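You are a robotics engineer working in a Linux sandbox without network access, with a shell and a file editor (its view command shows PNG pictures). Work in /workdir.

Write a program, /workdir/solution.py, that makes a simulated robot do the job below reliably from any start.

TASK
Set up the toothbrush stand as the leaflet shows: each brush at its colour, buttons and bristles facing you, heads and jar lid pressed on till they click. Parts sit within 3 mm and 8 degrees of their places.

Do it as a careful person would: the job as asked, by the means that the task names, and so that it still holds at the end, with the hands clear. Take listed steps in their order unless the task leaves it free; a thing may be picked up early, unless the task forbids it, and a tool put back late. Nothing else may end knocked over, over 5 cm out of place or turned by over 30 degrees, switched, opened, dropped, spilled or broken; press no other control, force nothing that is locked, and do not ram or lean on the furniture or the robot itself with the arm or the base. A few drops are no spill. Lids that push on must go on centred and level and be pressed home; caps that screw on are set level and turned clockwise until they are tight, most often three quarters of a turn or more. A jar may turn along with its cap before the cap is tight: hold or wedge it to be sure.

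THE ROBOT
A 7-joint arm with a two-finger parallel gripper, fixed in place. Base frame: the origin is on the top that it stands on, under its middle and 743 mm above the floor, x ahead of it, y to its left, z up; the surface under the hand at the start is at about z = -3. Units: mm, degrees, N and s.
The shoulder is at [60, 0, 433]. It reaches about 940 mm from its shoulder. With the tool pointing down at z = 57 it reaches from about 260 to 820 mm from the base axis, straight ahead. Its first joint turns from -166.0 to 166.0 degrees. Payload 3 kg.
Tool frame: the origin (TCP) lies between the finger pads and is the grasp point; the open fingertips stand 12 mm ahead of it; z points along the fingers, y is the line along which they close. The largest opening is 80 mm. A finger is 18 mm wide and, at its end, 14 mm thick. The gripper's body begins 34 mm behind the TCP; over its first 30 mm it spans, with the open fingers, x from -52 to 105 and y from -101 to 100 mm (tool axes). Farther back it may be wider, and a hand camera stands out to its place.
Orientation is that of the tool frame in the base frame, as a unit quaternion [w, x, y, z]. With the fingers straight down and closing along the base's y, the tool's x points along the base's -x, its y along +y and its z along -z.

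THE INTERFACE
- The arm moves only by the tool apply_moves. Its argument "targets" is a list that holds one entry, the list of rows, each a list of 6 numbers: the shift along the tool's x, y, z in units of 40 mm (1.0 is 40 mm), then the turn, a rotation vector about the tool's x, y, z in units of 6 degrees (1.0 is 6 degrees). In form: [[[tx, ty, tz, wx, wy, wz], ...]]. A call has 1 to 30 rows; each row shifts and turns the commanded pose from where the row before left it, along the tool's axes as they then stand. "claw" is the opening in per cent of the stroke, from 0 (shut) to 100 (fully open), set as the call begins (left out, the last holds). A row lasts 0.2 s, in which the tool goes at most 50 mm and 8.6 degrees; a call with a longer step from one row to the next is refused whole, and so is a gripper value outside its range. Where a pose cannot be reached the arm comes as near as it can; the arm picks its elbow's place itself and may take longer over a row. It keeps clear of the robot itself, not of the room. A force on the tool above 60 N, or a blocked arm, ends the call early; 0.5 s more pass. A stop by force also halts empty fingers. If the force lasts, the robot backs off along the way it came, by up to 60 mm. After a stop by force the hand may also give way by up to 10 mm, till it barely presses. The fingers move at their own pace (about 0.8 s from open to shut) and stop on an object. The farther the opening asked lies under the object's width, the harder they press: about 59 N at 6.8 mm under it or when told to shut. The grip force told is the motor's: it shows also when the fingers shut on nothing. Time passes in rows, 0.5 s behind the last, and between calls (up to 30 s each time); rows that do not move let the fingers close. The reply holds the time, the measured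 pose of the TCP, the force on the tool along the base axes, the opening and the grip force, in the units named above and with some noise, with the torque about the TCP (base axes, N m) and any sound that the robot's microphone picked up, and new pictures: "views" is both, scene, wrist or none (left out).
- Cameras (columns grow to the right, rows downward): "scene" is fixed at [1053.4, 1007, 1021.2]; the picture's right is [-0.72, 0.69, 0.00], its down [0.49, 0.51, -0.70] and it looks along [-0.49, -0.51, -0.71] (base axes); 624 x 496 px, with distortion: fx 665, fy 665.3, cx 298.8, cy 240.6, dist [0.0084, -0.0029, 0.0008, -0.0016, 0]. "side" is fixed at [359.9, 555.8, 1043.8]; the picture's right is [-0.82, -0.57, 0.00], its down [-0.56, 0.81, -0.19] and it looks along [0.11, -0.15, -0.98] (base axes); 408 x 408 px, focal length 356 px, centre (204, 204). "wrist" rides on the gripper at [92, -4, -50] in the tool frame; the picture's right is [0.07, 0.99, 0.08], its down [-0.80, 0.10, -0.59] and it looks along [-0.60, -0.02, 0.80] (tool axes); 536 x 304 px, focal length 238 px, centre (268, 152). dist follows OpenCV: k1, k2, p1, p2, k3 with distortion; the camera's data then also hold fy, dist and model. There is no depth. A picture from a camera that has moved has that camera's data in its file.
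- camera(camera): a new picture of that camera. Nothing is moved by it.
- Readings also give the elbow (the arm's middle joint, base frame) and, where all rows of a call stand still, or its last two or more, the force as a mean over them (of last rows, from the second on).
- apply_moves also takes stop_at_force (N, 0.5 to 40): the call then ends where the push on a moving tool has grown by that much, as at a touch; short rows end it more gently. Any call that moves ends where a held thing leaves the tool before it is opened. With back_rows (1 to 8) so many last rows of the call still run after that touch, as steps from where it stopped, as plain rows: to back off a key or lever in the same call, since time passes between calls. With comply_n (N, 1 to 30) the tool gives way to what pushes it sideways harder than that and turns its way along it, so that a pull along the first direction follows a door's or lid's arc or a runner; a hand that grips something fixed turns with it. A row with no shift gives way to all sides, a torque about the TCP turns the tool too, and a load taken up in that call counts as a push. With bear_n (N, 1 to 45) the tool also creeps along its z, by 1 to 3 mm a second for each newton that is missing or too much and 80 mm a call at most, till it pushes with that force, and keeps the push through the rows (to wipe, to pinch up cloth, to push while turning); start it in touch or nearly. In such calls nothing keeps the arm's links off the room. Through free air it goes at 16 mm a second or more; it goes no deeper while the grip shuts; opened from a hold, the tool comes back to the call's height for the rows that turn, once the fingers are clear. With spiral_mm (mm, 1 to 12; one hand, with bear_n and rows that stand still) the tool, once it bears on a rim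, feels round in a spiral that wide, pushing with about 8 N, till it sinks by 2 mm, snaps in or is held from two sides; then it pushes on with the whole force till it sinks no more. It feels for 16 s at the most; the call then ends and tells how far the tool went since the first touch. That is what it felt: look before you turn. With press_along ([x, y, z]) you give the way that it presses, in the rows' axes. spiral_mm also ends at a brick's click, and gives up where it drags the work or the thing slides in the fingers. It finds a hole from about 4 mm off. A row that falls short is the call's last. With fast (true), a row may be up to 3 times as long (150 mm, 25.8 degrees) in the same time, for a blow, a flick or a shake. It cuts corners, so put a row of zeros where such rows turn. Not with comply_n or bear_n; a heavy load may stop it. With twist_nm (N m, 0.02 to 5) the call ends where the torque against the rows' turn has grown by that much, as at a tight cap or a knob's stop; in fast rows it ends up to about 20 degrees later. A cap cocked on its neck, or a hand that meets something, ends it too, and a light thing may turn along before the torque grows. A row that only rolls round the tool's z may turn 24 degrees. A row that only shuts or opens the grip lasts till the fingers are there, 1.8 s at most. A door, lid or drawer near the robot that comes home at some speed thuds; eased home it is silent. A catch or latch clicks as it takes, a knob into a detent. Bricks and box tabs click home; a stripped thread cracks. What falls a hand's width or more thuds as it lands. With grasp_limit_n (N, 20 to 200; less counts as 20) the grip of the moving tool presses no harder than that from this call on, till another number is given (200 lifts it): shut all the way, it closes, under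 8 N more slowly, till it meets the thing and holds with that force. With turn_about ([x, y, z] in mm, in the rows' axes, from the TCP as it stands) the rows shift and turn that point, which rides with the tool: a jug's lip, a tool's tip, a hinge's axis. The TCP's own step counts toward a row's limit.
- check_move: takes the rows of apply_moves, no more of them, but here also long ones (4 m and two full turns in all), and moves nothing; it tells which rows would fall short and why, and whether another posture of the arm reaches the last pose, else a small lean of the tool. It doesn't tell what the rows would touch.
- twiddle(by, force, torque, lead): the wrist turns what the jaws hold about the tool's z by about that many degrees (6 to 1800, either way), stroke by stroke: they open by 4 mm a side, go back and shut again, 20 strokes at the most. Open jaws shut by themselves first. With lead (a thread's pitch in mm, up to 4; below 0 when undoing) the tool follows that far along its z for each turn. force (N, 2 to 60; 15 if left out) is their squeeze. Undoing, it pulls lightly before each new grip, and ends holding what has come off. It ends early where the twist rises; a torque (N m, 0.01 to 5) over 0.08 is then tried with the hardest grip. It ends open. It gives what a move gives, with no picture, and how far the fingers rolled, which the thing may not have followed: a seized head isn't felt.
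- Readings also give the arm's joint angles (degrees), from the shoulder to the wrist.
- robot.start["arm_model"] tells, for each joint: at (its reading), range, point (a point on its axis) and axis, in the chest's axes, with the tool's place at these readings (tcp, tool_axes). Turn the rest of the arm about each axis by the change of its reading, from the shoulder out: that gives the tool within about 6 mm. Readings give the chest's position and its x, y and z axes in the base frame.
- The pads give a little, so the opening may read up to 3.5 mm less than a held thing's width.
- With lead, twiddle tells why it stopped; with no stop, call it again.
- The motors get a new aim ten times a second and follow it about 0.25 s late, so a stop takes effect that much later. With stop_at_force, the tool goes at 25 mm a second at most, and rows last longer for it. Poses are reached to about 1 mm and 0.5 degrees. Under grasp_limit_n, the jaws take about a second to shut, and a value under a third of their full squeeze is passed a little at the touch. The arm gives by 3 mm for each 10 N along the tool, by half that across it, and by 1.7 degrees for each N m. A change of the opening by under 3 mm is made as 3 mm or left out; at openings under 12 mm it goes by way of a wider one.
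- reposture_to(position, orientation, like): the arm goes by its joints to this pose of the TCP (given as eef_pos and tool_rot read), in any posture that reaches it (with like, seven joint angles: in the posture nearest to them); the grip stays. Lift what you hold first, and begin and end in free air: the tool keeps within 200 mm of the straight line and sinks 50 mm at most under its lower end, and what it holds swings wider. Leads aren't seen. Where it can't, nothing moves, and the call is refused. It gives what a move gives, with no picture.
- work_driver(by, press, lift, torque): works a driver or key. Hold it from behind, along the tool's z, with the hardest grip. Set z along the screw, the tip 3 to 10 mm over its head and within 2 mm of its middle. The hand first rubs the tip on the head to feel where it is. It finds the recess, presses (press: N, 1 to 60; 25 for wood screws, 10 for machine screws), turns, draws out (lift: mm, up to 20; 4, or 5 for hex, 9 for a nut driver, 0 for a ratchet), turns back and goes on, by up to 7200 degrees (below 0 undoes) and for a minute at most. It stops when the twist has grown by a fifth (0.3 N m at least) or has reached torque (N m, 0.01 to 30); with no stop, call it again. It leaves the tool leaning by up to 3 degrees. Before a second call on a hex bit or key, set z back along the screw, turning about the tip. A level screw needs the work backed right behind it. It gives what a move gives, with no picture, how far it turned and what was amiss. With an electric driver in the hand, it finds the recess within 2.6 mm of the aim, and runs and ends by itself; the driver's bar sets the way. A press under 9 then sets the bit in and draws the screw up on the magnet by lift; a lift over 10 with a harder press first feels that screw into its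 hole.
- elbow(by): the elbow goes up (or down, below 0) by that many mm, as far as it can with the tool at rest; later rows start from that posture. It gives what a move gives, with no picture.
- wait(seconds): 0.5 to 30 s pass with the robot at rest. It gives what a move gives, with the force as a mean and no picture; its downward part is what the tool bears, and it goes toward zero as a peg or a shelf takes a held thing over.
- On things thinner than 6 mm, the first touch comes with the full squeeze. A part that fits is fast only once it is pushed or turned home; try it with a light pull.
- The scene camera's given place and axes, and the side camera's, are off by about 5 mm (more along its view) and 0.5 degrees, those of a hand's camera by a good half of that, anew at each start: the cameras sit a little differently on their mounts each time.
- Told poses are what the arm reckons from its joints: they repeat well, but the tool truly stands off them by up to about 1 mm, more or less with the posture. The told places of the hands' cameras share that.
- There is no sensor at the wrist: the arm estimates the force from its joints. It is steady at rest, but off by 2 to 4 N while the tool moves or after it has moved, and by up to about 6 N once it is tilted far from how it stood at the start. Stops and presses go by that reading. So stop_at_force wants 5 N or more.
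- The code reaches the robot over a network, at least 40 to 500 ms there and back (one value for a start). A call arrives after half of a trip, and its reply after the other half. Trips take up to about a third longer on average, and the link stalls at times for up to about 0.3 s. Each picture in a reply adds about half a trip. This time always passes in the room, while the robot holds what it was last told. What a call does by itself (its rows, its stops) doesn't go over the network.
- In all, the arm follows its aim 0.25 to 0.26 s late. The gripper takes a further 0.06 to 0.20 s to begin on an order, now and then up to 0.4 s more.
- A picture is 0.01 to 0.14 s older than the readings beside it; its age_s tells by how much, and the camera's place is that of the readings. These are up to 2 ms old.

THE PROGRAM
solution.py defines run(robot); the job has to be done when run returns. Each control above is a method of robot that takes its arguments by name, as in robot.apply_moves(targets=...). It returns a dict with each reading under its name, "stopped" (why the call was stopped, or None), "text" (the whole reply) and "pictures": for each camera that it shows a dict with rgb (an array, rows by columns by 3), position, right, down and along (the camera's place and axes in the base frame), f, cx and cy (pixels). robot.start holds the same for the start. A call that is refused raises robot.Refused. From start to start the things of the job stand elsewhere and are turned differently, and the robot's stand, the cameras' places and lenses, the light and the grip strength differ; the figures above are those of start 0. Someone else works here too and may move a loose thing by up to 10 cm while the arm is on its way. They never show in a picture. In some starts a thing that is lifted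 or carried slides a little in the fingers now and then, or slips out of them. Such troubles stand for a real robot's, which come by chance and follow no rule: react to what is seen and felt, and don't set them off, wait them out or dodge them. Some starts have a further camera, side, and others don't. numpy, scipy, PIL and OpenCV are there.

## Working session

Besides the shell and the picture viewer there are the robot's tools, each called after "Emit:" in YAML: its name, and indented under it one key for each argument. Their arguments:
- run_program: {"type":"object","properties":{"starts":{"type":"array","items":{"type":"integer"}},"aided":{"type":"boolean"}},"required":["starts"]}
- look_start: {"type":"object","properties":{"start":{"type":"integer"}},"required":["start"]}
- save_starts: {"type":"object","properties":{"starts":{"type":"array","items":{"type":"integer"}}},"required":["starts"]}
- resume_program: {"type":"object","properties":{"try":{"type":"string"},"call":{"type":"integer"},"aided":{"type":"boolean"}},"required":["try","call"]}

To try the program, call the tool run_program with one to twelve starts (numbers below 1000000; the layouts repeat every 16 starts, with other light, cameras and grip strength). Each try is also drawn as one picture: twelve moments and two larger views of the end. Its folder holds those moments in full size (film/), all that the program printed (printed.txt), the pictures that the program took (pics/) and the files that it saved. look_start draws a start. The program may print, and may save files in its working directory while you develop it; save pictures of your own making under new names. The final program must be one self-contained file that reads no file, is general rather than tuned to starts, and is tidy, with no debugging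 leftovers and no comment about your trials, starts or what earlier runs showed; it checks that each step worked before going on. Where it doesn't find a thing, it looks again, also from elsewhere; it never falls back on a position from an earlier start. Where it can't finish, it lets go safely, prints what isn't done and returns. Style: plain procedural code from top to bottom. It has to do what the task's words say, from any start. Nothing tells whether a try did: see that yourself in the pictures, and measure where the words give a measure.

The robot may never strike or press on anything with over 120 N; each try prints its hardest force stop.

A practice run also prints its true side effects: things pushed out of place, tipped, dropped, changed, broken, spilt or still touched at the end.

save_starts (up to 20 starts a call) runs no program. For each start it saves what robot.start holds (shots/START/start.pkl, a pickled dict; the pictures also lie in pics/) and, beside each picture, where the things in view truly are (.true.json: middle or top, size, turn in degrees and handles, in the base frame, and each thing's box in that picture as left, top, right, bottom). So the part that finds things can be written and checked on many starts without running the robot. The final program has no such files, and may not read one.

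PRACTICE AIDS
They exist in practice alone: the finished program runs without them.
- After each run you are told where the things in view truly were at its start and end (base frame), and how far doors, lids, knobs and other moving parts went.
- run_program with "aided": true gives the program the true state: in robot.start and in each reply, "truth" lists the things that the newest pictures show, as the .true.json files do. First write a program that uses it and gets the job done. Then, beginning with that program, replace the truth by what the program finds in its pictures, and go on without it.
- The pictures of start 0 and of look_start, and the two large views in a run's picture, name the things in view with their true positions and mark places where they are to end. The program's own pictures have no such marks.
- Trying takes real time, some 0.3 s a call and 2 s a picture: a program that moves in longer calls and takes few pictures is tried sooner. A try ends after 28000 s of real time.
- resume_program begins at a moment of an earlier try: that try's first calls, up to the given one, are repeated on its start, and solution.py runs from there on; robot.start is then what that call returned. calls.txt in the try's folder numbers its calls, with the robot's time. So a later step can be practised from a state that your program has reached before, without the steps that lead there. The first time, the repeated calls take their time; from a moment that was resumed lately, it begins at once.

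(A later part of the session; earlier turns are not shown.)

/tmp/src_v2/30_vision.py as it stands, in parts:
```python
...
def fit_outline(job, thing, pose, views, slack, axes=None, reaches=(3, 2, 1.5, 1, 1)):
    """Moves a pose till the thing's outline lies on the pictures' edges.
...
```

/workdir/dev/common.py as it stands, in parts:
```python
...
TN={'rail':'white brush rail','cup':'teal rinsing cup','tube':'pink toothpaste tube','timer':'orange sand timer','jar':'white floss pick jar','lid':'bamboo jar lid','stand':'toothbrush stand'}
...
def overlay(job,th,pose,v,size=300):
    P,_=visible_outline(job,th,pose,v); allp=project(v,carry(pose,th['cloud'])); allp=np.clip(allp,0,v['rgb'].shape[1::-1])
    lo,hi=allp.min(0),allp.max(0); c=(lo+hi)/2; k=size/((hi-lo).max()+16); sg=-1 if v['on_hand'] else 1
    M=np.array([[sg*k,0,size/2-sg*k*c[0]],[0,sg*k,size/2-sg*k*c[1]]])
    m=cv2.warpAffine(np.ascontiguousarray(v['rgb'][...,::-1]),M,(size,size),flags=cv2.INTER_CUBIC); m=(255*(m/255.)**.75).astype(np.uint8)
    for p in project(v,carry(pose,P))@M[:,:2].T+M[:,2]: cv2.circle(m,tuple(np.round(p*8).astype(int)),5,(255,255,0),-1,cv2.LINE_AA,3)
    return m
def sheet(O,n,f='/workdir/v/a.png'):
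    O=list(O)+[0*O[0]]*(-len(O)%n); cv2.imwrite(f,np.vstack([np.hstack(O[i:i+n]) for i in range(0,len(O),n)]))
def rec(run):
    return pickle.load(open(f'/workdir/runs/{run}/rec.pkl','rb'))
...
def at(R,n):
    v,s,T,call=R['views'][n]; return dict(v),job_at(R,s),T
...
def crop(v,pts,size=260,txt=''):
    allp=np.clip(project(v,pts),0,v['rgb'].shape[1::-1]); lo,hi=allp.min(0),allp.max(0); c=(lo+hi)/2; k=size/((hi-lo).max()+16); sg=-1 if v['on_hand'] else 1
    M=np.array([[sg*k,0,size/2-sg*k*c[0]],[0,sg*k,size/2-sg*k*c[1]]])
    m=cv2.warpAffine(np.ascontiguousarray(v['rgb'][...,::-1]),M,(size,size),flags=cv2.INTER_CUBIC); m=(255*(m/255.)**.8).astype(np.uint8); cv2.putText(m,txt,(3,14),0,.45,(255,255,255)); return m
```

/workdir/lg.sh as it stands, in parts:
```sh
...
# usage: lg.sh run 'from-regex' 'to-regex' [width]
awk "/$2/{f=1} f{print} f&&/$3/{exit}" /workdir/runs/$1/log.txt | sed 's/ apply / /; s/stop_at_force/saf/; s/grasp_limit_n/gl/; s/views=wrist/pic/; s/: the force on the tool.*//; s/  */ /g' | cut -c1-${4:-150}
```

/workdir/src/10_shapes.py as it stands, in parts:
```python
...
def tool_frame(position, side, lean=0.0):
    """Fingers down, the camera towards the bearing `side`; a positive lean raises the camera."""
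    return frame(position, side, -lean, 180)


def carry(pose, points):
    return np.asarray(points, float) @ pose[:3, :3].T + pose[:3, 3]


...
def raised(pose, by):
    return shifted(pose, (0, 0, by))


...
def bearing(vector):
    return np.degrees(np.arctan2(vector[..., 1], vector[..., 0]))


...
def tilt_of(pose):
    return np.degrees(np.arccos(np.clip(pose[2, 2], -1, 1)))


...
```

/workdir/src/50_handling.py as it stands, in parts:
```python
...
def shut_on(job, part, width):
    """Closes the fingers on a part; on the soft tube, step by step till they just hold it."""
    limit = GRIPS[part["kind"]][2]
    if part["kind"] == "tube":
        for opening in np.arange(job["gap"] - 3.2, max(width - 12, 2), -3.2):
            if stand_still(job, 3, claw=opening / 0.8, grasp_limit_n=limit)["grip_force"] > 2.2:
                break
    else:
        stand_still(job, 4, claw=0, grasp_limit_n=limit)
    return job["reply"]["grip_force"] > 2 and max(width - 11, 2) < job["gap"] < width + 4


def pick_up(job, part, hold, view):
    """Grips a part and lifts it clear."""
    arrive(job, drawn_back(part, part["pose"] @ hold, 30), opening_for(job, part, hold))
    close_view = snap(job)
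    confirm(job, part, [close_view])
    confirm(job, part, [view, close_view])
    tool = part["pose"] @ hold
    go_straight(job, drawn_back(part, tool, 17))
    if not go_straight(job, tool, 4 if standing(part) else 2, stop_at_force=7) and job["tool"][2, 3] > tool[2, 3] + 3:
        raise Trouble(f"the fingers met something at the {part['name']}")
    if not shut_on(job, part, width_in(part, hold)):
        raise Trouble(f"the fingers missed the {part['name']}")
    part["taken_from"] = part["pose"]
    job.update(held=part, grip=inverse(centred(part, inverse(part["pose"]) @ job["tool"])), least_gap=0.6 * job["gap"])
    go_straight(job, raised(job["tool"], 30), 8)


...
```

```bash
cd /workdir && cat src/40_survey.py; cat dev/common.py dev/ed.py dev/resume.py dev/t_why.py
```

```text
# ---------------------------------------------------------------- the survey

def new_job(robot):
    job = {"robot": robot, "clicks": 0, "held": None, "grip": None, "table": 0.0, "size": 1.0,
           "camera_error": np.eye(4), "parts": [], "holes": {},
           "floor": np.full(table_grid((0, 0), MAP_REACH, 0, MAP_CELL).shape[:2], LEAFLET_HEIGHT + 40, np.float32),
           "things": {"robot": new_thing("robot", ROBOT_MOUNT, np.eye(4), spacing=14)}}
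    note(job, robot.start)
    job["first_tool"] = job["tool"]
    job["shoulder"] = np.add(robot.start["chest position"], robot.start["arm_model"]["point"][0])
    job["mount"] = inverse(job["tool"]) @ new_view(job, robot.start["pictures"]["wrist"], True)["told"]
    job["hand"] = new_thing("hand", hand_shape(job["mount"][:3, 3]), spacing=11)
    return job


def new_parts(job):
    """The loose parts in the leaflet's order, each with the name of what it goes on."""
    listed = [("rail", "white", "stand")] + [("handle", colour, "rail") for colour in BRUSH_COLOURS]
    listed += [("head", colour, colour + " handle") for colour in BRUSH_COLOURS]
    listed += [("cup", "teal", "stand"), ("tube", "pink", "stand"), ("timer", "orange", "stand"),
               ("jar", "white", "stand"), ("lid", "bamboo", "jar")]
    parts = []
    for kind, colour, base in listed:
        name = f"{colour} {kind}" if colour in BRUSH_COLOURS else kind
        part = new_thing(name, resized(SHAPES[kind], job["size"]), None, kind, colour)
        points, normals, paints = surface_of(part["shape"], 2.0)
        chosen = np.random.default_rng(0).permutation(np.flatnonzero([p in ("own", "inside", "white") for p in paints]))[:260]
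        part.update(base=base, samples=(points[chosen], normals[chosen], paints[chosen]), placed=False, tries=0,
                    last_place=None)
        job["things"][name] = part
        parts.append(part)
    return parts


def outward_at(job, place):
    return bearing(place - job["shoulder"])


def look_at(job, target, side, slant, distance):
    """A picture of a point, from as near the wished bearing, slant and distance as the arm can get."""
    changes = product(range(-170, 181, 10), (0, 12, -12, 24), (0, 50, 110), (0, 25, -25, 50, -50))
    changes = sorted(changes, key=lambda change: np.abs(change) @ (1, 1.5, 0.4, 0.35))
    cloud = obstacles(job)
    for first in range(0, len(changes), 120):
        tools = np.array([view_pose(job, target, side + a, slant + b, distance + c, d) for a, b, c, d in changes[first:first + 120]])
        angles, spare = postures(job, tools)
        height = np.minimum(above_floor(job, carry_all(tools, job["hand"]["cloud"])).min(axis=1), tools[:, 2, 3] - job["table"] - 160)
        for tool in tools[(spare > 7) & (arm_room(job, angles, cloud) > 15) & (height > TRAVEL_ROOM)]:
            if room_round(finger_shapes(80) + job["hand"]["shape"], tool, cloud) >= TRAVEL_ROOM:
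                travel(job, tool, 80)
                return snap(job)
    raise Trouble("no pose for a picture is in reach")


def spot_leaflet(job, places):
    """The leaflet as a slab through the features that lie in one steep plane above the table."""
    heights = places[:, 2] - job["table"]
    places = places[(heights > 25) & (heights < LEAFLET_HEIGHT)]
    best = places[:0]
    for a, b, c in np.random.default_rng(0).choice(places, (600, 3)) if len(places) else ():
        normal = unit(np.cross(b - a, c - a))
        inside = places[np.abs((places - a) @ normal) < 5]
        if 0.3 < abs(normal[2]) < 0.7 and len(inside) > len(best):
            best = inside
    if len(best) < 15:
        return None
    middle = best.mean(axis=0)
    back = np.linalg.svd(best - middle, full_matrices=False)[2][2]
    back *= -np.sign(back[2])
    pose = frame(middle, bearing(back) - 90, 0, np.degrees(np.arcsin(back[2])))
    left, right = np.percentile(carry(inverse(pose), best)[:, 0], (2, 98))
    half_width = max(LEAFLET_WIDTH - 10 - (right - left) / 2, LEAFLET_WIDTH / 2)
    pose = pose @ frame(((left + right) / 2, 0, (job["table"] - middle[2]) / pose[2, 2]))
    return new_thing("leaflet", [block(0, LEAFLET_HEIGHT / pose[2, 2], half_width, 2)], pose, spacing=10)


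def survey_stand(job):
    """Finds the stand, the table's height, the parts' size and the leaflet, from above all that may be there."""
    scene = new_view(job, job["robot"].start["pictures"]["scene"], False)
    eye, along = scene["pose"][:3, 3], scene["pose"][:3, 2]
    middle = eye - along * eye[2] / along[2]
    pose, match = match_from_above([scene], SHAPES["stand"], middle, 350, 0)
    views = []
    for turn in (0, 30, -30):
        target = pose[:3, 3] if match > 0.35 else middle
        for side, slant in ((100, 13), (170, -7), (240, 3), (305, 18), (365, 6)):
            views.append(look_at(job, target, outward_at(job, target) + side + turn, slant, 420))
        places = calibrate(job, views)
        pose, match = match_from_above(views, SHAPES["stand"], target, 350, 0)
        stand = new_thing("stand", SHAPES["stand"])
        pose, support, job["size"] = fit_outline(job, stand, pose, views, (5, 5, 8, 0, 0, 3, 4),
                                                 reaches=(5, 4, 3, 3, 2, 2, 1.5, 1))
        job["table"] = pose[2, 3]
        leaflet = spot_leaflet(job, places)
        if support > 0.4 and leaflet:
            job["things"]["stand"] = new_thing("stand", resized(SHAPES["stand"], job["size"]), pose, "stand")
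            job["things"]["leaflet"], job["floor"][:] = leaflet, job["table"]
            return views
    raise Trouble("the stand and its leaflet were not found")


def search_all(job, parts, views, middle, reach):
    """Looks for standing parts, the large ones first. Gives those that were not found."""
    parts = sorted(parts, key=lambda part: -np.prod(part["high"] - part["low"]))
    trusts = {}
    for part in parts:
        part["pose"] = None
    for part in parts + parts:
        if trusts.get(part["name"], 0) < SURE:
            trusts[part["name"]], part["pose"] = search(job, part, views, middle, reach)
    return [part for part in parts if trusts[part["name"]] < FOUND]


def map_table(job, views):
    """Maps the floor under the parts with the boards and their collars, the table's edge, and the bare level spots."""
    grid = table_grid((0, 0), MAP_REACH, job["table"] + BOARD_TOP / 2, MAP_CELL)
    shown = np.array([pick_out(free_pixels(view, others(job)), project(view, grid)) > 0.99 for view in views])
    colours = np.sort(np.where(shown[..., None], [pick_out(view["rgb"], project(view, grid)) for view in views], 255), axis=0)
    colours = np.log(np.take_along_axis(colours, shown.sum(axis=0)[None, ..., None] // 2, axis=0)[0] + 5.0)

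    def round_about(things, radius):
        under = np.zeros(grid.shape[:2], np.uint8)
        for thing in things:
            under[cells(carry(thing["pose"], thing["cloud"]))] = 1
        return cv2.dilate(under, disc(radius)) > 0

    def unlikeness(sample):
        change = colours - np.median(colours[sample & shown.any(axis=0)], axis=0)
        return np.maximum(np.ptp(change, axis=2) / 0.22, np.abs(change.mean(axis=2)) / 0.6)

    def same_surface(sample, limit):
        alike = np.uint8((unlikeness(sample) < limit) & shown.any(axis=0))
        regions = cv2.connectedComponents(cv2.morphologyEx(alike, cv2.MORPH_OPEN, disc(5)), connectivity=4)[1]
        counts = np.bincount(regions[sample & (regions > 0)])
        return np.isin(regions, np.flatnonzero(counts > 0.06 * counts.sum()))

    wood = round_about([job["things"]["stand"]], 30)
    bare = same_surface(wood, 1)
    job["floor"][:] = job["table"]
    for brushes in (True, False):
        parts = [part for part in job["parts"] if part["pose"] is not None and (part["colour"] in BRUSH_COLOURS) == brushes
                 and part["pose"][2, 3] > job["table"] + BOARD_TOP / 2]
        if parts:
            felt = same_surface(round_about(parts, 20), np.minimum(0.6 * unlikeness(wood), 1))
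            felt = felt & round_about(parts, 170) | round_about(parts, 0)
            middle, (width, length), angle = cv2.minAreaRect(cv2.findNonZero(np.uint8(felt)))
            corners = cv2.boxPoints((middle, (width + 3, length + 3), angle)).round().astype(np.int32)
            cv2.fillConvexPoly(job["floor"], corners, job["table"] + BOARD_TOP * job["size"])
    bare |= job["floor"] > job["table"] + 1
    for part in job["parts"]:
        if part["kind"] == "handle" and part["pose"] is not None:
            collar = np.linalg.norm((grid - part["pose"][:3, 3])[..., :2], axis=2) < COLLAR_RADIUS
            job["floor"][collar] = job["table"] + COLLAR_TOP * job["size"]
    top = cv2.fillConvexPoly(np.uint8(bare), cv2.convexHull(cv2.findNonZero(np.uint8(bare))), 1)
    job["inland"] = cv2.distanceTransform(top, cv2.DIST_L2, 5) * MAP_CELL
    pegs = round_about([part for part in others(job) if part["kind"] == "head"], 40)
    level = cv2.morphologyEx(job["floor"], cv2.MORPH_GRADIENT, disc(32)) < 1
    good = (level & ~pegs & (cv2.erode(np.uint8(bare), disc(32)) > 0) & (job["inland"] > 55))[::6, ::6]
    job["spots"] = np.dstack([grid[..., :2], job["floor"]])[::6, ::6][good]


def survey(job):
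    """Finds the stand and all the parts, calibrates the hand camera on the way, and maps the table."""
    views = survey_stand(job)
    stand, scene = job["things"]["stand"], snap(job, "scene")
    middle = stand["pose"][:3, 3]
    job["grey"] = {"wrist": stand_grey(job, views), "scene": stand_grey(job, [scene])}
    parts = new_parts(job)
    search_all(job, parts, views + [scene], middle, TABLE_REACH)
    for brushes in (True, False):
        places = [carry(part["pose"], part["middle"]) for part in parts
                  if part["pose"] is not None and (part["colour"] in BRUSH_COLOURS) == brushes]
        for side, slant in ((295, 20), (210, 15), (110, 20)) if places else ():
            target = np.median(places, axis=0)
            views.append(look_at(job, target, outward_at(job, target) + side, slant, 300))
        for side, slant in ((130, 3), (230, 23)) if brushes else ():
            views.append(look_at(job, middle, outward_at(job, middle) + side, slant, 270))
    calibrate(job, views)
    pose, _, factor = fit_outline(job, stand, stand["pose"], views, (2, 2, 3, 0, 0, 1, 2))
    job["size"], job["table"] = job["size"] * factor, pose[2, 3]
    job["things"]["stand"] = new_thing("stand", resized(SHAPES["stand"], job["size"]), pose, "stand")
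    job["parts"] = new_parts(job)
    for part in search_all(job, job["parts"], views, middle, TABLE_REACH):
        part["pose"], part["last_place"] = None, middle if part["pose"] is None else part["pose"][:3, 3]
    for part in job["parts"]:
        if part["kind"] == "handle" and part["pose"] is not None:
            guess_button(job, part, views)
    map_table(job, views)


# ---------------------------------------------------------------- keeping track

def standing(part):
    return tilt_of(part["pose"]) < STANDING_TILT


def middle_of(thing):
    return carry(thing["pose"], thing["middle"])


def seat_of(job, part):
    """The pose in which a part belongs."""
    if part["kind"] == "handle":
        at = job["holes"][part["colour"]], HOLE_Y, 0
    elif part["kind"] in RINGS:
        at = RINGS[part["kind"]][0], RING_Y, PLATE_TOP
    else:
        at = {"rail": (0, PIN_Y, PLATE_TOP), "head": (0, 0, HANDLE_TOP), "lid": (0, 0, JAR_TOP - LID_PLUG)}[part["kind"]]
    place = carry(job["things"][part["base"]]["pose"], np.multiply(at, job["size"]))
    return frame(place, yaw_of(job["things"]["stand"]["pose"]))


def free_turns(part):
    """The turns about its own axis after which a part sits just as well."""
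    return {"rail": (0,), "handle": (0,), "head": (0,), "tube": (0, 180)}.get(part["kind"], ANY_SIDE)


def at_seat(job, part):
    miss = inverse(seat_of(job, part)) @ part["pose"]
    return np.linalg.norm(miss[:3, 3]) < 5 and tilt_of(miss) < 5


def in_plain_sight(job, thing, view):
    points = carry(thing["pose"], thing["cloud"][::len(thing["cloud"]) // 60])
    shown = pick_out(open_pixels(view), project(view, points)) > 0
    return np.mean(shown & ~hidden(others(job, thing), points, view["pose"][:3, 3])) > 0.6


def measure_again(job, part, views):
    """A part's trust and pose near where it was. It takes two pictures to tell height and tilt, three for its way round."""
    free = 0.1 if len(views) < 2 else 0.3 if tilt_of(part["pose"]) < 2 and len(views) < 3 else 2
    slack = 2, 2, free, free, free, 4 * (LOOKS[part["kind"]][2] > 0 or not standing(part))
    poses = ways_round(part, part["pose"], False) if len(views) > 2 and not part["placed"] else [part["pose"]]
    return most_trusted(measure(job, part, views, [pose], None, slack, True) for pose in poses)


def move_stand(job, pose):
    """Notes a new pose of the stand, and so of all that is fitted on it."""
    stand = job["things"]["stand"]
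    for thing in [part for part in job["parts"] if part["placed"]] + [stand]:
        thing["pose"] = pose @ inverse(stand["pose"]) @ thing["pose"]


def take_stock(job, place):
    """Looks at a place from three sides, and notes how the things there stand or lie now."""
    views = [look_at(job, place, outward_at(job, place) + side, slant, 320) for side, slant in ((300, 32), (190, 15), (70, 32))]
    stand = job["things"]["stand"]
    if np.linalg.norm(stand["pose"][:3, 3] - place) < 150:
        starts = stand["pose"], match_from_above(views, stand["shape"], place, 200, job["table"])[0]
        move_stand(job, most_trusted(best_fit(job, stand, pose, views, (3, 3, 0, 0, 0, 2))[::-1] for pose in starts)[1])
    doubtful = []
    for part in sorted(job["parts"], key=lambda part: -np.prod(part["high"] - part["low"])):
        if part["pose"] is None:
            doubtful.append((part, (0.0, None)))
        elif sum(in_plain_sight(job, part, view) for view in views) > 1 and np.linalg.norm(middle_of(part) - place) < 260:
            part["last_place"], found = middle_of(part), measure_again(job, part, views)
            if found[0] > (FOUND if part["placed"] else SURE):
                part["pose"] = found[1]
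            else:
                doubtful.append((part, found))
                part["pose"] = part["pose"] if part["placed"] else None
    for part, found in doubtful:
        trust, pose = most_trusted([found, search(job, part, views, place, 280)])
        if job["things"][part["base"]].get("placed", True):
            seats = [raised(seat, height) for seat in ways_round(part, seat_of(job, part), False) for height in (0, 6, 12)]
            trust, pose = most_trusted([(trust, pose), measure(job, part, views, seats, None, (3, 3, 3, 3, 3, 6))])
        if trust < SURE or part["kind"] in ("cup", "jar", "lid", "rail"):
            trust, pose = most_trusted([(trust + 0.04, pose), search(job, part, views, place, 280, True)])
        if trust > (SURE if part["placed"] else FOUND):
            part["pose"] = pose if part["kind"] != "timer" else max(ways_round(part, pose, True), key=lambda way: way[2, 2])
            if part["kind"] == "handle":
                guess_button(job, part, views)
    for part in job["parts"]:
        part["placed"] = part["placed"] and job["things"][part["base"]].get("placed", True) and at_seat(job, part)


def find_again(job, part):
    """Looks for a lost part: first round its last place, then wherever its colour shows on the table."""
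    take_stock(job, part["last_place"])
    if part["pose"] is None:
        stand = job["things"]["stand"]["pose"]
        places = [carry(frame(stand[:3, 3], yaw_of(job["things"]["leaflet"]["pose"])), (x, 0, 0)) for x in (-330, 0, 330)]
        views = [look_at(job, place, outward_at(job, place) + side, 10, 480) for place in places for side in (100, 280)]
        views.append(snap(job, "scene"))
        for place in colour_patches(job, part, views, stand[:3, 3], TABLE_REACH, [job["table"] + 15]):
            if part["pose"] is None and np.linalg.norm(place - job["shoulder"]) < 980:
                take_stock(job, place)
    if part["pose"] is None:
        raise Trouble(f"the {part['name']} was not found")
import sys,pickle,glob,time,types,os
os.environ.setdefault('OMP_NUM_THREADS','1'); os.environ.setdefault('OPENBLAS_NUM_THREADS','1')
for f in sorted(glob.glob('/workdir/src/[1-9]*.py')): exec(compile(open(f).read(),f,'exec'))
np.set_printoptions(precision=2,suppress=True,linewidth=190)
TN={'rail':'white brush rail','cup':'teal rinsing cup','tube':'pink toothpaste tube','timer':'orange sand timer','jar':'white floss pick jar','lid':'bamboo jar lid','stand':'toothbrush stand'}
for c in BRUSH_COLOURS:
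    for k in ('handle','head'): TN[f'{c} {k}']=f'{c} toothbrush {k}'
def tpose(T,n):
    t=T[TN[n]]; return frame((*t['centre'][:2],t['foot_top_z'][0]),t['yaw'])
def load(f):
    d=pickle.load(open(f,'rb')); job=new_job(types.SimpleNamespace(start=d['start']))
    return d,job
SURV=sorted(glob.glob('/workdir/runs/00[56]_*/survey.pkl'))
def load2(f):
    d,job=load(f); job['size']=d['size']; job['table']=job['floor'][:]=d['stand'][2,3]
    job['things']['stand']=new_thing('stand',resized(SHAPES['stand'],d['size']),d['stand'],'stand')
    if 'leaflet' in d: job['things']['leaflet']=d['leaflet']
    job['grey']={'wrist':stand_grey(job,d['views']),'scene':stand_grey(job,d['scenes'])}
    return d,job,new_parts(job)
def overlay(job,th,pose,v,size=300):
    P,_=visible_outline(job,th,pose,v); allp=project(v,carry(pose,th['cloud'])); allp=np.clip(allp,0,v['rgb'].shape[1::-1])
    lo,hi=allp.min(0),allp.max(0); c=(lo+hi)/2; k=size/((hi-lo).max()+16); sg=-1 if v['on_hand'] else 1
    M=np.array([[sg*k,0,size/2-sg*k*c[0]],[0,sg*k,size/2-sg*k*c[1]]])
    m=cv2.warpAffine(np.ascontiguousarray(v['rgb'][...,::-1]),M,(size,size),flags=cv2.INTER_CUBIC); m=(255*(m/255.)**.75).astype(np.uint8)
    for p in project(v,carry(pose,P))@M[:,:2].T+M[:,2]: cv2.circle(m,tuple(np.round(p*8).astype(int)),5,(255,255,0),-1,cv2.LINE_AA,3)
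    return m
def sheet(O,n,f='/workdir/v/a.png'):
    O=list(O)+[0*O[0]]*(-len(O)%n); cv2.imwrite(f,np.vstack([np.hstack(O[i:i+n]) for i in range(0,len(O),n)]))
def rec(run):
    return pickle.load(open(f'/workdir/runs/{run}/rec.pkl','rb'))
def job_at(R,state):
    import copy
    job=new_job(types.SimpleNamespace(start=R['start'])); T=state['things']
    job.update(copy.deepcopy({k:v for k,v in state.items() if k!='things'}))
    if 'leaflet' in T: job['things']['leaflet']=new_thing('leaflet',T['leaflet']['shape'],spacing=10)
    if 'stand' in T: job['things']['stand']=new_thing('stand',resized(SHAPES['stand'],job['size']),None,'stand')
    job['parts']=new_parts(job)
    for n,t in T.items():
        if n in job['things']: job['things'][n].update(copy.deepcopy(t))
    job['held']=job['held'] and job['things'][job['held']]
    return job
def at(R,n):
    v,s,T,call=R['views'][n]; return dict(v),job_at(R,s),T
def show(v,k=1.0,txt=''):
    m=np.ascontiguousarray(v['rgb'][::-1,::-1,::-1] if v['on_hand'] else v['rgb'][...,::-1]); m=cv2.resize(m,(int(536*k),int(304*k)),interpolation=cv2.INTER_CUBIC); m=(255*(m/255.)**.8).astype(np.uint8); cv2.putText(m,txt or 'v%d'%v['n'],(3,15),0,.5,(255,255,255)); return m
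def crop(v,pts,size=260,txt=''):
    allp=np.clip(project(v,pts),0,v['rgb'].shape[1::-1]); lo,hi=allp.min(0),allp.max(0); c=(lo+hi)/2; k=size/((hi-lo).max()+16); sg=-1 if v['on_hand'] else 1
    M=np.array([[sg*k,0,size/2-sg*k*c[0]],[0,sg*k,size/2-sg*k*c[1]]])
    m=cv2.warpAffine(np.ascontiguousarray(v['rgb'][...,::-1]),M,(size,size),flags=cv2.INTER_CUBIC); m=(255*(m/255.)**.8).astype(np.uint8); cv2.putText(m,txt,(3,14),0,.45,(255,255,255)); return m
def sub(f,a,b,n=1):
    import glob
    f=glob.glob('/workdir/src/%s_*'%f)[0] if isinstance(f,int) else f
    s=open(f).read(); assert s.count(a)>=1,(f,a); open(f,'w').write(s.replace(a,b) if n==0 else s.replace(a,b,n))
def cut(f,a,b,new):
    import glob
    f=glob.glob('/workdir/src/%s_*'%f)[0] if isinstance(f,int) else f
    s=open(f).read(); i=s.index(a); j=s.index(b,i) if b else len(s); open(f,'w').write(s[:i]+new+s[j:])
# usage: resume.py run name part experiment.py  -> builds solution.py that restores the job at that state
import sys,pickle,base64,zlib,glob
run,name,part,exp=sys.argv[1:5]; nth=int(sys.argv[5]) if len(sys.argv)>5 else 0
R=pickle.load(open(f'/workdir/runs/{run}/rec.pkl','rb'))
n,p,call,state=[s for s in R['states'] if s[0]==name and s[1]==part][nth]
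st={k:v for k,v in R['start'].items() if k not in('pictures','truth')}
blob=base64.b64encode(zlib.compress(pickle.dumps((st,state)))).decode()
src=''.join(open(f).read() for f in sorted(glob.glob('/workdir/src/[1-9]*.py')))
src+=f'''

def restore(robot):
    import pickle,base64,zlib
    st,job=pickle.loads(zlib.decompress(base64.b64decode("{blob}")))
    now=robot.start; robot.start=st; job['robot']=robot; T=job['things']; job['things']={{}}
    for n,t in T.items():
        th=new_thing(n,ROBOT_MOUNT,spacing=14) if n=='robot' else new_thing(n,t['shape'],spacing=10) if n=='leaflet' else new_thing(n,resized(SHAPES['stand'],job['size']),None,'stand') if n=='stand' else None
        if th: job['things'][n]=th
    job['parts']=new_parts(job)
    for n,t in T.items(): job['things'][n].update(t)
    job['hand']=new_thing("hand", hand_shape(job["mount"][:3, 3]), spacing=25)
    job['held']=job['held'] and job['things'][job['held']]
    note(job,now); return job
'''+open(exp).read()+open('/workdir/dev/hook.py').read()
open('/workdir/solution.py','w').write(src); print('call',call)
__name__='x'; exec(open('/workdir/dev/t_plan.py').read())
def why(job,p,pose,holds):
    tools=np.array([pose@h for h in holds]); a,s=postures(job,tools); s2=postures(job,frame((0,0,45))@tools)[1]; c=obstacles(job,[p]); ar=arm_room(job,a,c)
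    return ['sp%4.0f/%3.0f q4 %3.0f q6 %3.0f q7 %4.0f arm%3.0f f%5.1f b%5.1f'%(s[i],s2[i],a[i,3],a[i,5],a[i,6],ar[i],room_round(finger_shapes(width_in(p,h)+8),tools[i],c),room_round(job['hand']['shape'],tools[i],c)) for i,h in enumerate(holds)]
def explain(n,name,leans=(0,),pts=None):
    job=true_job('/workdir/shots/%d/start.pkl'%n); p=job['things'][name]
    k=[i for i,s in enumerate(LEAFLET_STEPS) if p['kind'] in s][0]
    for q in job['parts']:
        if any(q['kind'] in s for s in LEAFLET_STEPS[:k]): q['pose']=seat_of(job,q); q['placed']=True
    print(n,name,p['pose'][:3,3],'r%.0f'%np.hypot(*(p['pose'][:2,3]-job['shoulder'][:2])),seat_of(job,p)[:3,3])
    for (x,z),lean in product(pts or GRIPS[p['kind']][0][:1],leans):
        holds=[centred(p,tool_frame((x,0,z*job['size']),s,lean)) for s in GRIPS[p['kind']][1]]
        for s,a,b in zip(GRIPS[p['kind']][1],why(job,p,p['pose'],holds),why(job,p,seat_of(job,p),holds)): print('  x%d l%d s%3d'%(x,lean,s),a,'|',b)
if len(sys.argv)<2:
    explain(15,'rail',(0,),[(0,16.5),(58,16.5),(-58,16.5)]); explain(15,'green head',(0,40)); explain(1,'yellow head',(0,30)); explain(14,'blue head',(0,40)); explain(6,'tube'); explain(15,'tube'); explain(0,'tube')
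```

```bash
cd /workdir && ls runs | tail -8; ls runs/015_start2; grep -n '!!' runs/015_start2/log.txt | cut -c1-120 | head -30
```

```text
014_start15
014_start6
015_start11
015_start13
015_start14
015_start2
015_start5
015_start7
calls.txt
film
film.png
log.txt
pics
printed.txt
rec.pkl
solution.py
texts.txt
154:  61   !! Trouble('the red handle slipped out of the fingers')
486: 207   !! Trouble('the red head slipped out of the fingers')
556: 250   !! Trouble('the blue head did not click')
590: 261   !! Trouble('there is no room to grip the blue head')
620: 272   !! Trouble('there is no room to grip the blue head')
651: 284   !! Trouble('there is no room to grip the blue head')
746: 332   !! Trouble('there is no room to grip the blue head')
886: 400   !! Trouble('the blue head is not where it was')
```

```bash
cd /workdir && sed -n '478,592p' runs/015_start2/log.txt | sed 's/ apply / /; s/stop_at_force/saf/; s/grasp_limit_n/gl/; s/views=wrist/pic/; s/: the force on the tool.*//; s/  */ /g' | cut -c1-190; cat runs/015_start2/printed.txt
```

```text
 202 . n2 p[649.8 -48. 96. ] F[0.1 0.6 0. ] gap29.7 g0 
 203 . n10 saf=7 p[650.2 -48. 63.8] F[-0.8 -0.4 0.4] gap29.7 g0 
 204 . n4 claw=0 gl=200 p[650.1 -47.9 63.8] F[-0.6 -0.5 0.5] gap10.8 g62 
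 205 . n5 p[649.7 -47.4 93.5] F[-0.1 -0.4 -1.3] gap10.8 g62 
 205 /pick_up -> None P[649.6 -47.3 34.9 y108.5 t0.3] TRUE[651 -47 35 y110 t0]
 205 put_in red head 0.00 P[649.6 -47.3 34.9 y108.5 t0.3]
 206 . n2 p[633.8 -34.6 102.6] F[-0.1 0.4 -0.2] gap10.8 g62 
 207 . n2 claw=31.00 p[603.9 -8.2 119.5] F[-0.8 -1.1 0.3] gap24.8 g0 
 207 !! Trouble('the red head slipped out of the fingers')
 207 back_off 
 208 . n3 p[603.9 -8.3 119.7] F[-0.7 -0.9 -0.3] gap24.8 g0 
 209 . n9 p[604.3 -9.1 235.4] F[ 0. -0.6 -0.6] gap24.8 g0 
 209 /back_off -> None
 209 take_stock [603.9 -8.2 15.92]
 210 . n13 claw=100.00 p[621.8 -80.5 253.4] F[-0.3 -1. 1. ] gap79.4 g0 
 211 . n1 pic p[621.3 -80.9 253.5] F[-0.5 -1.1 1.7] gap79.4 g0 q[ -14 20 4 119 8 48 -134] =v49
 212 . n15 claw=100.00 p[601.4 12.1 264.2] F[-0.4 -1.4 -0.1] gap79.4 g0 
 213 . n1 pic p[601.3 12. 263.7] F[-0.2 -1.5 0.2] gap79.4 g0 q[ 10 16 -9 123 2 49 -9] =v50
 214 . n29 claw=100.00 p[623.9 64.6 252.6] F[-0.9 -1.5 0.4] gap79.4 g0 
 215 . n1 pic p[623.9 64.8 252.6] F[-0.8 -1.6 0.1] gap79.4 g0 q[ -4 18 13 123 -31 41 -194] =v51
 215 again red handle (v49 v50 v51) -> (0.71 P[478.2 149.5 13.1 y122.7 t0.8]) TRUE[476 149 14 y124 t0]
 215 again blue head (v49 v50 v51) -> (0.82 P[611.3 81.4 4.6 y104.8 t0.3]) TRUE[613 82 6 y105 t0]
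 215 search red head 3 views (280) -> (0.86 P[628.1 -31.0 5.4 y109.5 t0.0]) TRUE[629 -31 6 y112 t0]
 215 /take_stock -> None
 215 next_part -> blue head
 215 size_up blue head P[611.3 81.4 4.6 y104.8 t0.3]
 216 . n6 claw=100.00 p[584.2 71.6 203. ] F[-0.4 -1.3 1.1] gap79.4 g0 
 217 . n1 pic p[584.3 71.6 203.1] F[-0.4 -1.3 1.1] gap79.4 g0 q[ -7 18 12 138 -24 14 -175] =v52
 217 fit red head (v52) P[628.1 -31.0 5.4 y109.5 t0.0] -> P[628.2 -31.1 5.4 y111.1 t0.0] 0.78 TRUE[629 -31 6 y112 t0]
 217 fit blue head (v52) P[611.3 81.4 4.6 y104.8 t0.3] -> P[611.7 81.7 4.6 y104.9 t0.3] 0.81 TRUE[613 82 6 y105 t0]
 217 /size_up -> (v52 True) P[611.7 81.7 4.6 y104.9 t0.3] TRUE[613 82 6 y105 t0]
 217 plan blue head P[611.7 81.7 4.6 y104.9 t0.3] -> (blue head T[-0.0 -3.9 58.1 s180.0 l0.0] P[381.1 298.6 136.0 y123.0 t0.0] True) P[611.7 81.7 4.6 y104.9 t0.3] TRUE[613 82 6 y105 t0]
 217 pick_up blue head T[-0.0 -3.9 58.1 s180.0 l0.0] v52 P[611.7 81.7 4.6 y104.9 t0.3]
 218 . n14 claw=42.31 p[615.4 82.4 108.9] F[-0.7 -0.7 1.3] gap34.3 g0 
 219 . n1 pic p[615.4 82.6 108.7] F[-1. -1. 1.] gap34.3 g0 q[ 12 36 -3 122 4 22 -99] =v53
 219 fit blue head (v53) P[611.7 81.7 4.6 y104.9 t0.3] -> P[611.1 82.5 4.6 y104.9 t0.3] 0.92 TRUE[613 82 6 y105 t0]
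 219 fit blue head (v52 v53) P[611.1 82.5 4.6 y104.9 t0.3] -> P[611.3 81.8 4.7 y105.5 t0.2] 0.80 TRUE[613 82 6 y105 t0]
 220 . n2 p[615.6 83.1 95.6] F[-0.6 -0.9 1. ] gap34.3 g0 
 221 . n10 saf=7 p[614.2 83.1 64. ] F[-0.4 -1.9 0.8] gap34.3 g0 
 222 . n4 claw=0 gl=200 p[614.1 83.1 64.2] F[-1. -1.9 1.3] gap13.3 g62 
 223 . n5 p[614.1 83. 93.6] F[-0.1 -0.2 0.4] gap13.3 g62 
 223 /pick_up -> None P[610.4 81.5 34.1 y105.4 t0.2] TRUE[612 82 35 y105 t1]
 223 put_in blue head 0.00 P[610.4 81.5 34.1 y105.4 t0.2]
 224 . n17 p[384.4 299.8 238.3] F[-0.5 -1.1 0.1] gap13.3 g62 
 225 . n1 pic p[384.5 299.9 238. ] F[-0.3 -1.3 0.4] gap13.3 g62 q[ 34 3 9 148 -1 29 -79] =v54
 225 measure_grip v54
 225 fit blue head (v54) P[380.4 300.9 175.8 y121.5 t1.2] -> P[380.4 301.1 175.8 y120.7 t1.6] 0.94 TRUE[383 298 179 y123 t1]
 225 /measure_grip -> None
 225 fit blue handle (v54) P[381.1 298.6 13.1 y124.7 t0.0] -> P[381.4 298.5 13.1 y124.7 t0.0] 0.81 TRUE[381 297 14 y124 t0]
 225 lower P[381.4 298.5 136.0 y123.0 t0.0] 17.12
 226 . n2 p[385.8 299.5 237.8] F[-1.2 0. 0.3] gap13.3 g61 
 227 . n8 saf=6 p[386.3 298.8 218.1] F[-0.9 -1.2 0.5] gap13.3 g62 
 228 . n2 saf=6 p[386.2 298.7 218. ] F[-0.5 0.3 1.2] gap13.3 g62 
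 229 . n20 saf=6 p[387.2 299.2 212.4] F[-0.1 -0.3 0.8] gap13.3 g62 stopped in row 8
 229 /lower -> 14.17
 230 . n6 bear_n=14 press_along=(-0.02 -0.03 1.00) p[387.3 300.1 212.5] F[-0.7 -2.5 12.7] gap13.3 g62 
 231 . n6 bear_n=22 press_along=(-0.02 -0.03 1.00) p[388.3 300.8 212.5] F[-3. -3.6 23.1] gap13.3 g62 
 232 . n6 bear_n=30 press_along=(-0.02 -0.03 1.00) p[389.4 301.8 212.3] F[-2.9 -2.6 29.5] gap13.3 g62 
 233 . n6 bear_n=38 press_along=(-0.02 -0.03 1.00) p[389.7 302.3 212.2] F[-2.1 -1.8 35.7] gap13.3 g62 
 234 . n6 bear_n=45 press_along=(-0.01 -0.02 1.00) p[390.1 303.3 212.1] F[-2.9 -2.2 45. ] gap13.3 g62 
 235 . n7 p[390.9 303.3 211.7] F[-3.4 -1.9 52. ] gap13.3 g62 
 236 . n6 bear_n=3 press_along=(-0.01 -0.02 1.00) p[387.4 299.2 212.4] F[-0.7 -0.1 3.5] gap13.3 g62 
 237 . n3 claw=42.09 p[387.3 299.4 211.3] F[-0.9 -0.3 0.4] gap33.2 g0 heard: thud
 238 . n4 p[387. 299.4 240. ] F[-1. -1.5 0.2] gap33.2 g0 
 238 push_on_top blue head 2 P[381.4 298.5 136.0 y123.0 t0.0]
 239 . n3 p[382.1 297.8 242.5] F[-0.3 -0.5 1.3] gap33.2 g0 
 240 . n4 claw=0 p[382.2 297.7 242.5] F[-0.3 -0.5 1.3] gap0.0 g44 
 241 . n12 saf=6 p[382.1 298.2 223.1] F[-1.5 -1.3 1.9] gap0.0 g44 
 242 . n6 bear_n=14 press_along=(-0.02 -0.00 1.00) p[382.3 298.5 203.2] F[-0.8 -1.9 1.4] gap0.0 g44 
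 243 . n6 bear_n=22 press_along=(-0.02 -0.00 1.00) p[381.7 298.9 176.8] F[-1.4 -0.4 2. ] gap0.0 g44 
 244 . n6 bear_n=30 press_along=(-0.02 -0.00 1.00) p[384.6 301.1 166.8] F[-2.7 -1. 29.9] gap0.0 g44 
 245 . n6 bear_n=38 press_along=(-0.02 0.01 1.00) p[385. 302.3 166.7] F[-2.7 -1.3 38.8] gap0.0 g44 
 246 . n6 bear_n=45 press_along=(-0.02 0.01 1.00) p[386.1 302.6 166.7] F[-3.2 -1.9 44.5] gap0.0 g44 
 247 . n7 p[386.6 303.6 166.9] F[-2.3 -1.6 52. ] gap0.0 g44 
 248 . n6 bear_n=3 press_along=(-0.02 0.02 1.00) p[382.8 299. 167. ] F[-0.4 0.3 2.2] gap0.0 g44 
 249 . n17 p[381.2 297.9 241.7] F[-0.7 -1.1 0.3] gap0.0 g44 
 250 . n3 claw=60 p[381.2 298.1 241.6] F[-0.3 -0.7 1. ] gap48.3 g0 
 250 /push_on_top -> None P[381.4 298.5 136.0 y123.0 t0.0] TRUE[496 247 16 y-100 t95]
 250 !! Trouble('the blue head did not click')
 250 back_off 
 251 . n3 p[381.2 298.1 241.6] F[-0.2 -0.8 1. ] gap48.3 g0 
 252 . n3 p[381. 297.7 256.9] F[-0.1 -0.7 0.8] gap48.3 g0 
 252 /back_off -> None
 252 take_stock [381.08 298.61 136.02]
 253 . n8 claw=100.00 p[444. 257.6 373.4] F[-0.4 -1. 0.8] gap80.1 g0 
 254 . n1 pic p[444. 257.7 373.2] F[-0.7 -0.8 0.9] gap80.1 g0 q[ 29 -7 3 135 9 58 -137] =v55
 255 . n15 claw=100.00 p[365.8 311.7 384.1] F[-1.1 -1.5 0.9] gap80.1 g0 
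 256 . n1 pic p[365.7 312.1 384.1] F[-0.9 -1.2 0.7] gap80.1 g0 q[ 25 -12 20 137 3 62 -10] =v56
 257 . n29 claw=100.00 p[345. 364.2 372.8] F[-0.7 -1.3 0.5] gap80.1 g0 
 258 . n1 pic p[345. 364.3 372.9] F[-0.5 -1.1 0.5] gap80.1 g0 q[ 46 -10 10 140 -17 51 -203] =v57
 258 again tube (v55 v56 v57) -> (0.54 P[226.6 437.7 8.6 y73.3 t0.5]) TRUE[226 437 7 y74 t0]
 258 again yellow handle (v55 v56 v57) -> (0.48 P[446.5 196.5 14.1 y119.7 t1.6]) TRUE[445 199 14 y122 t0]
 258 again green handle (v55 v56 v57) -> (0.51 P[412.1 249.7 12.5 y124.9 t1.3]) TRUE[413 247 14 y126 t0]
 258 again blue handle (v55 v56 v57) -> (0.70 P[383.1 299.5 13.0 y124.7 t0.3]) TRUE[381 298 14 y124 t0]
 258 again jar (v55 v56 v57) -> (0.80 P[315.0 489.2 7.5 y-0.0 t0.4]) TRUE[315 489 7 y49 t0]
 258 again yellow head (v55 v56 v57) -> (0.72 P[446.0 200.8 135.8 y124.4 t1.2]) TRUE[447 200 137 y122 t0]
 258 again green head (v55 v56 v57) -> (0.74 P[413.2 247.2 135.7 y123.8 t0.5]) TRUE[415 248 137 y123 t0]
 258 again blue head (v55 v56 v57) -> (0.21 P[377.0 299.6 136.0 y-101.2 t4.2]) TRUE[496 247 16 y-100 t95]
 258 search tube 3 views (280) -> (0.59 P[226.6 438.0 6.4 y72.1 t0.0]) TRUE[226 437 7 y74 t0]
 258 search tube 3 views (280 True) -> (0.62 P[226.6 437.6 9.3 y-107.4 t1.1]) TRUE[226 437 7 y74 t0]
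 258 search blue head 3 views (280) -> (0.35 P[522.6 243.3 -4.1 y-28.0 t0.0]) TRUE[496 247 16 y-100 t95]
 258 search blue head 3 views (280 True) -> (0.83 P[533.4 240.8 31.8 y-100.4 t95.1]) TRUE[496 247 16 y-100 t95]
 258 /take_stock -> None 8s
 258 next_part -> blue head
 258 size_up blue head P[533.4 240.8 31.8 y-100.4 t95.1]
 259 . n30 claw=100.00 p[477.2 293.5 245. ] F[-0.3 0.4 0.4] gap80.1 g0 
 260 . n14 claw=100.00 p[538.5 260.8 186. ] F[-1.5 -0.9 -0.9] gap80.1 g0 
 261 . n1 pic p[539.3 260.5 185.7] F[-0.9 -1.2 -1.5] gap80.1 g0 q[ 43 27 -15 120 13 44 85] =v58
 261 fit blue head (v58) P[533.4 240.8 31.8 y-100.4 t95.1] -> P[532.9 240.4 31.8 y-100.4 t95.1] 0.87 TRUE[496 247 16 y-100 t95]
 261 /size_up -> (v58 True) P[532.9 240.4 31.8 y-100.4 t95.1] TRUE[496 247 16 y-100 t95]
 261 plan blue head P[532.9 240.4 31.8 y-100.4 t95.1]
 261 aside_move blue head () P[532.9 240.4 31.8 y-100.4 t95.1] -> (0.00 None None) P[532.9 240.4 31.8 y-100.4 t95.1] TRUE[496 247 16 y-100 t95] 8s
 261 !! Trouble('there is no room to grip the blue head')
 261 back_off 
 262 . n3 p[539.3 260.5 185.7] F[-0.9 -1.2 -1.5] gap80.1 g0 
DROP red handle [526. -37.  53.]
Setback: the red handle slipped out of the fingers
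DROP red head [633. -34.  44.]
Setback: the red head slipped out of the fingers
Setback: the blue head did not click
Setback: there is no room to grip the blue head
Setback: there is no room to grip the blue head
Setback: there is no room to grip the blue head
Setback: there is no room to grip the blue head
Setback: the blue head is not where it was
Not fitted: blue head, cup, tube, timer, jar, lid
WORST xy,z,yaw,tilt [477.  130.9  49.    1. ] blue head [466.3 130.9  29.    0. ] cup [477.    5.6   0.    0. ] tube [338.8   5.6  49.    0. ] timer [335.5   5.6   0.    0. ] jar [193.2   5.6   0.    0. ] lid [70.2 35.4  0.   0. ]
calls 435 pics 102 cpu 197
```

```bash
cd /workdir && cat dev/t_slide.py; cat > /tmp/a.py <<'E'
exec(open('/workdir/dev/common.py').read())
R=rec('015_start2'); v,job,T=at(R,54); p=job['held']; print(p['pose'])
axes = tool_frame(job["tool"][:3, 3], bearing(job["tool"][:3, 1]) + 90)
slack = np.array([1, 0.5, 1, 0.5, 0.5, 2])
O=[crop(v,carry(p['pose'],p['cloud']),400),overlay(job,p,p['pose'],v,400)]
for slide in range(0,10,2):
    pose,s,_=fit_outline(job,p,raised(p['pose'],-slide),[v],slack,axes,(3,2,1,1)); print(slide,pose[:3,3],tilt_of(pose),s)
    if slide<4: O.append(overlay(job,p,pose,v,400))
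sheet(O,4)
print(T[TN['blue head']])
E
python /tmp/a.py
```

```text
exec(open('/workdir/dev/common.py').read())
import collections
cnt=collections.Counter()
for run in ('012_start3','012_start8','012_start12','012_start9','009_start0','011_start4'):
    R=rec(run); last=None
    for n,(v,s,T,call) in enumerate(R['views']):
        if s['held'] and (last!=s['held'] or n==172):
            kind=s['held'].split()[-1]; cnt[run,kind]+=1
            if cnt[run,kind]<=2 or n==172:
                v,job,T=at(R,n); part=job['held']; t=time.time()
                axes=tool_frame(job["tool"][:3, 3], swing_and_side(job["tool"])[1]); turn = 2 * (LOOKS[part["kind"]][2] > 0)
                sl=np.arange(-12,31,3)
                fits=[fit_outline(job,part,raised(part['pose'],-d),[v],(1,.5,1,.5,.5,turn),axes,(3,2,1,1)) for d in sl]
                rate=paint_judge(job,part,[v],middle_of(part))([f[0] for f in fits])
                print(run[-7:],n,kind,'gap%.1f'%v['gap'],'true%5.1f'%(part['pose'][2,3]-T[TN[part['name']]]['foot_top_z'][0]),' '.join('%2d'%(100*f[1]) for f in fits),'|',' '.join('%2d'%(100*r) for r in rate),'%.1fs'%(time.time()-t))
        last=s['held']
[[ -0.54  -0.84   0.   381.2 ]
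 [  0.84  -0.54  -0.   297.55]
 [  0.     0.     1.   178.52]
 [  0.     0.     0.     1.  ]]
0 [381.45 299.12 178.51] 1.1403564939107713 0.7131783
2 [380.98 299.88 177.37] 1.0777572164812044 0.7362487
4 [380.36 300.85 175.77] 1.242949477838024 0.8777439
6 [381.5  299.32 173.43] 0.7603677627509614 0.39019746
8 [381.94 298.7  170.51] 0.485544705849355 0.33248064
{'name': 'blue toothbrush head', 'centre': [383.0, 298.0, 217.0], 'size': [13.0, 17.0, 75.0], 'yaw': 123.0, 'tilt': 1, 'foot_top_z': [179.0, 255.0]}
```

View /workdir/v/a.png

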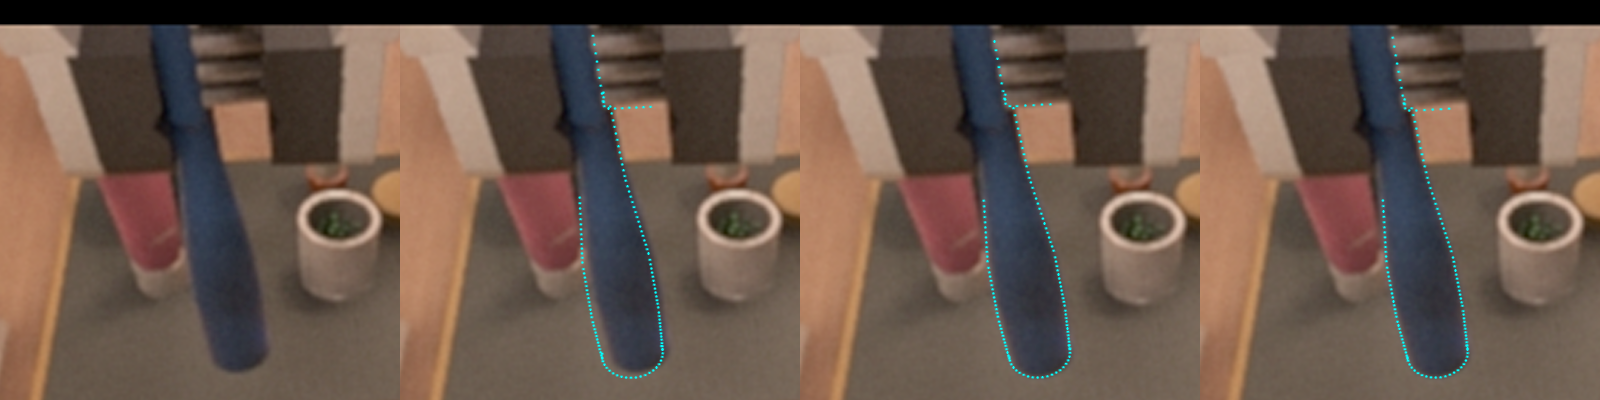

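```bash
cd /workdir; cat dev/slides.py; for f in runs/0{08,09,10,11,12,13,14}_*/log.txt; do grep -n -B3 "slipped out" $f | grep -v '/' | cut -c1-130 | sed "s|^|${f:5:11} |" | head -8; done
```

```text
import re,sys,glob
for run in sys.argv[1:]:
  for f in sorted(glob.glob(f'/workdir/runs/{run}*/log.txt')):
    held=None; n=0; o=[]; gap=None
    for l in open(f):
        m=re.match(r' *(\d+) +(?:put_in|put_down) ([a-z ]+?) [-\dP]',l)
        if m: held=m[2]; n+=1; first=True
        m=re.search(r'claw=0 .*gap([\d.]+)',l)
        if m: gap=float(m[1])
        elif 'claw=' in l: gap=None
        elif gap and (m:=re.search(r'gap([\d.]+)',l)) and abs(float(m[1])-gap)>.7: o.append('%s gap %.1f>%s'%(l.split()[0],gap,m[1])); gap=float(m[1])
        m=re.match(r' *(\d+) +fit %s \(v\d+\) P\[(\S+) (\S+) (\S+) y(\S+) .*TRUE\[(\S+) (\S+) (\S+) y(\S+) t(\S+)\]'%held,l)
        if m and first:
            first=False; a=list(map(float,m.groups())); d=[a[5]-a[1],a[6]-a[2],a[7]-a[3]]
            if max(map(abs,d[:2]))>(3.7 if 'head' in held else 2.2) or abs(d[2])>2 or a[9]>2: o.append('%d %s d=%.0f,%.0f,%.0f t%d'%(a[0],held,*d,a[9]))
    print(f.split('/')[-2],n,'; '.join(o))
012_start12 252- 116 put_in blue handle 0 P[604.2 -71.0 42.2 y42.0 t0.3]
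012_start12 253- 117   . elbow n0 by=100 p[604.2 -70.2 146.4] F[ 1.4  0.6 -2.9] gap21.1 g56  
012_start12 254- 118   . apply n21  p[600.7 -64.5 296.8] F[2.1 0.4 0.2] gap0.0 g43 stopped in row 6: the held thing left the tool heard: thud
012_start12 255: 118   !! Trouble('the blue handle slipped out of the fingers')
012_start8/ 1446- 557 put_in jar 70 P[219.3 657.0 37.6 y-0.0 t0.0]
012_start8/ 1447- 558   . apply n30  p[255.8 586.3 226.6] F[0.  0.5 0.4] gap21.0 g0 stopped in row 14: the held thing left the too heard: thud
012_start8/ 1448: 558   !! Trouble('the jar slipped out of the fingers')
012_start8/ --
012_start8/ 2282-1213   . elbow n0 by=100 p[335.7 446.6  73.9] F[ 0.2  2.3 -0.4] gap40.6 g41  
012_start8/ 2283-1214   . apply n30  p[252.6 655.7 109.5] F[-1.2  1.9  1. ] gap40.6 g41  
012_start8/ 2284-1215   . apply n13  p[223.8 727.3 105.7] F[-1.6  2.6  2.2] gap6.6 g0 stopped in row 11: the held thing left the too 
012_start8/ 2285:1215   !! Trouble('the lid slipped out of the fingers')
014_start6/ 760- 350 put_in lid 200.00 P[32.3 413.1 35.4 y-0.0 t0.2]
014_start6/ 761- 351   . elbow n0 by=100 p[ 32.5 412.9  55.9] F[ 1.4 -1.5 -0.1] gap41.4 g50  
014_start6/ 762- 352   . apply n30  p[ 59.4 408.8  59.6] F[ 1.5 -0.8  0.2] gap10.1 g0 stopped in row 8: the held thing left the tool 
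014_start6/ 763: 352   !! Trouble('the lid slipped out of the fingers')grep: runs/013_*/log.txt: No such file or directory
```

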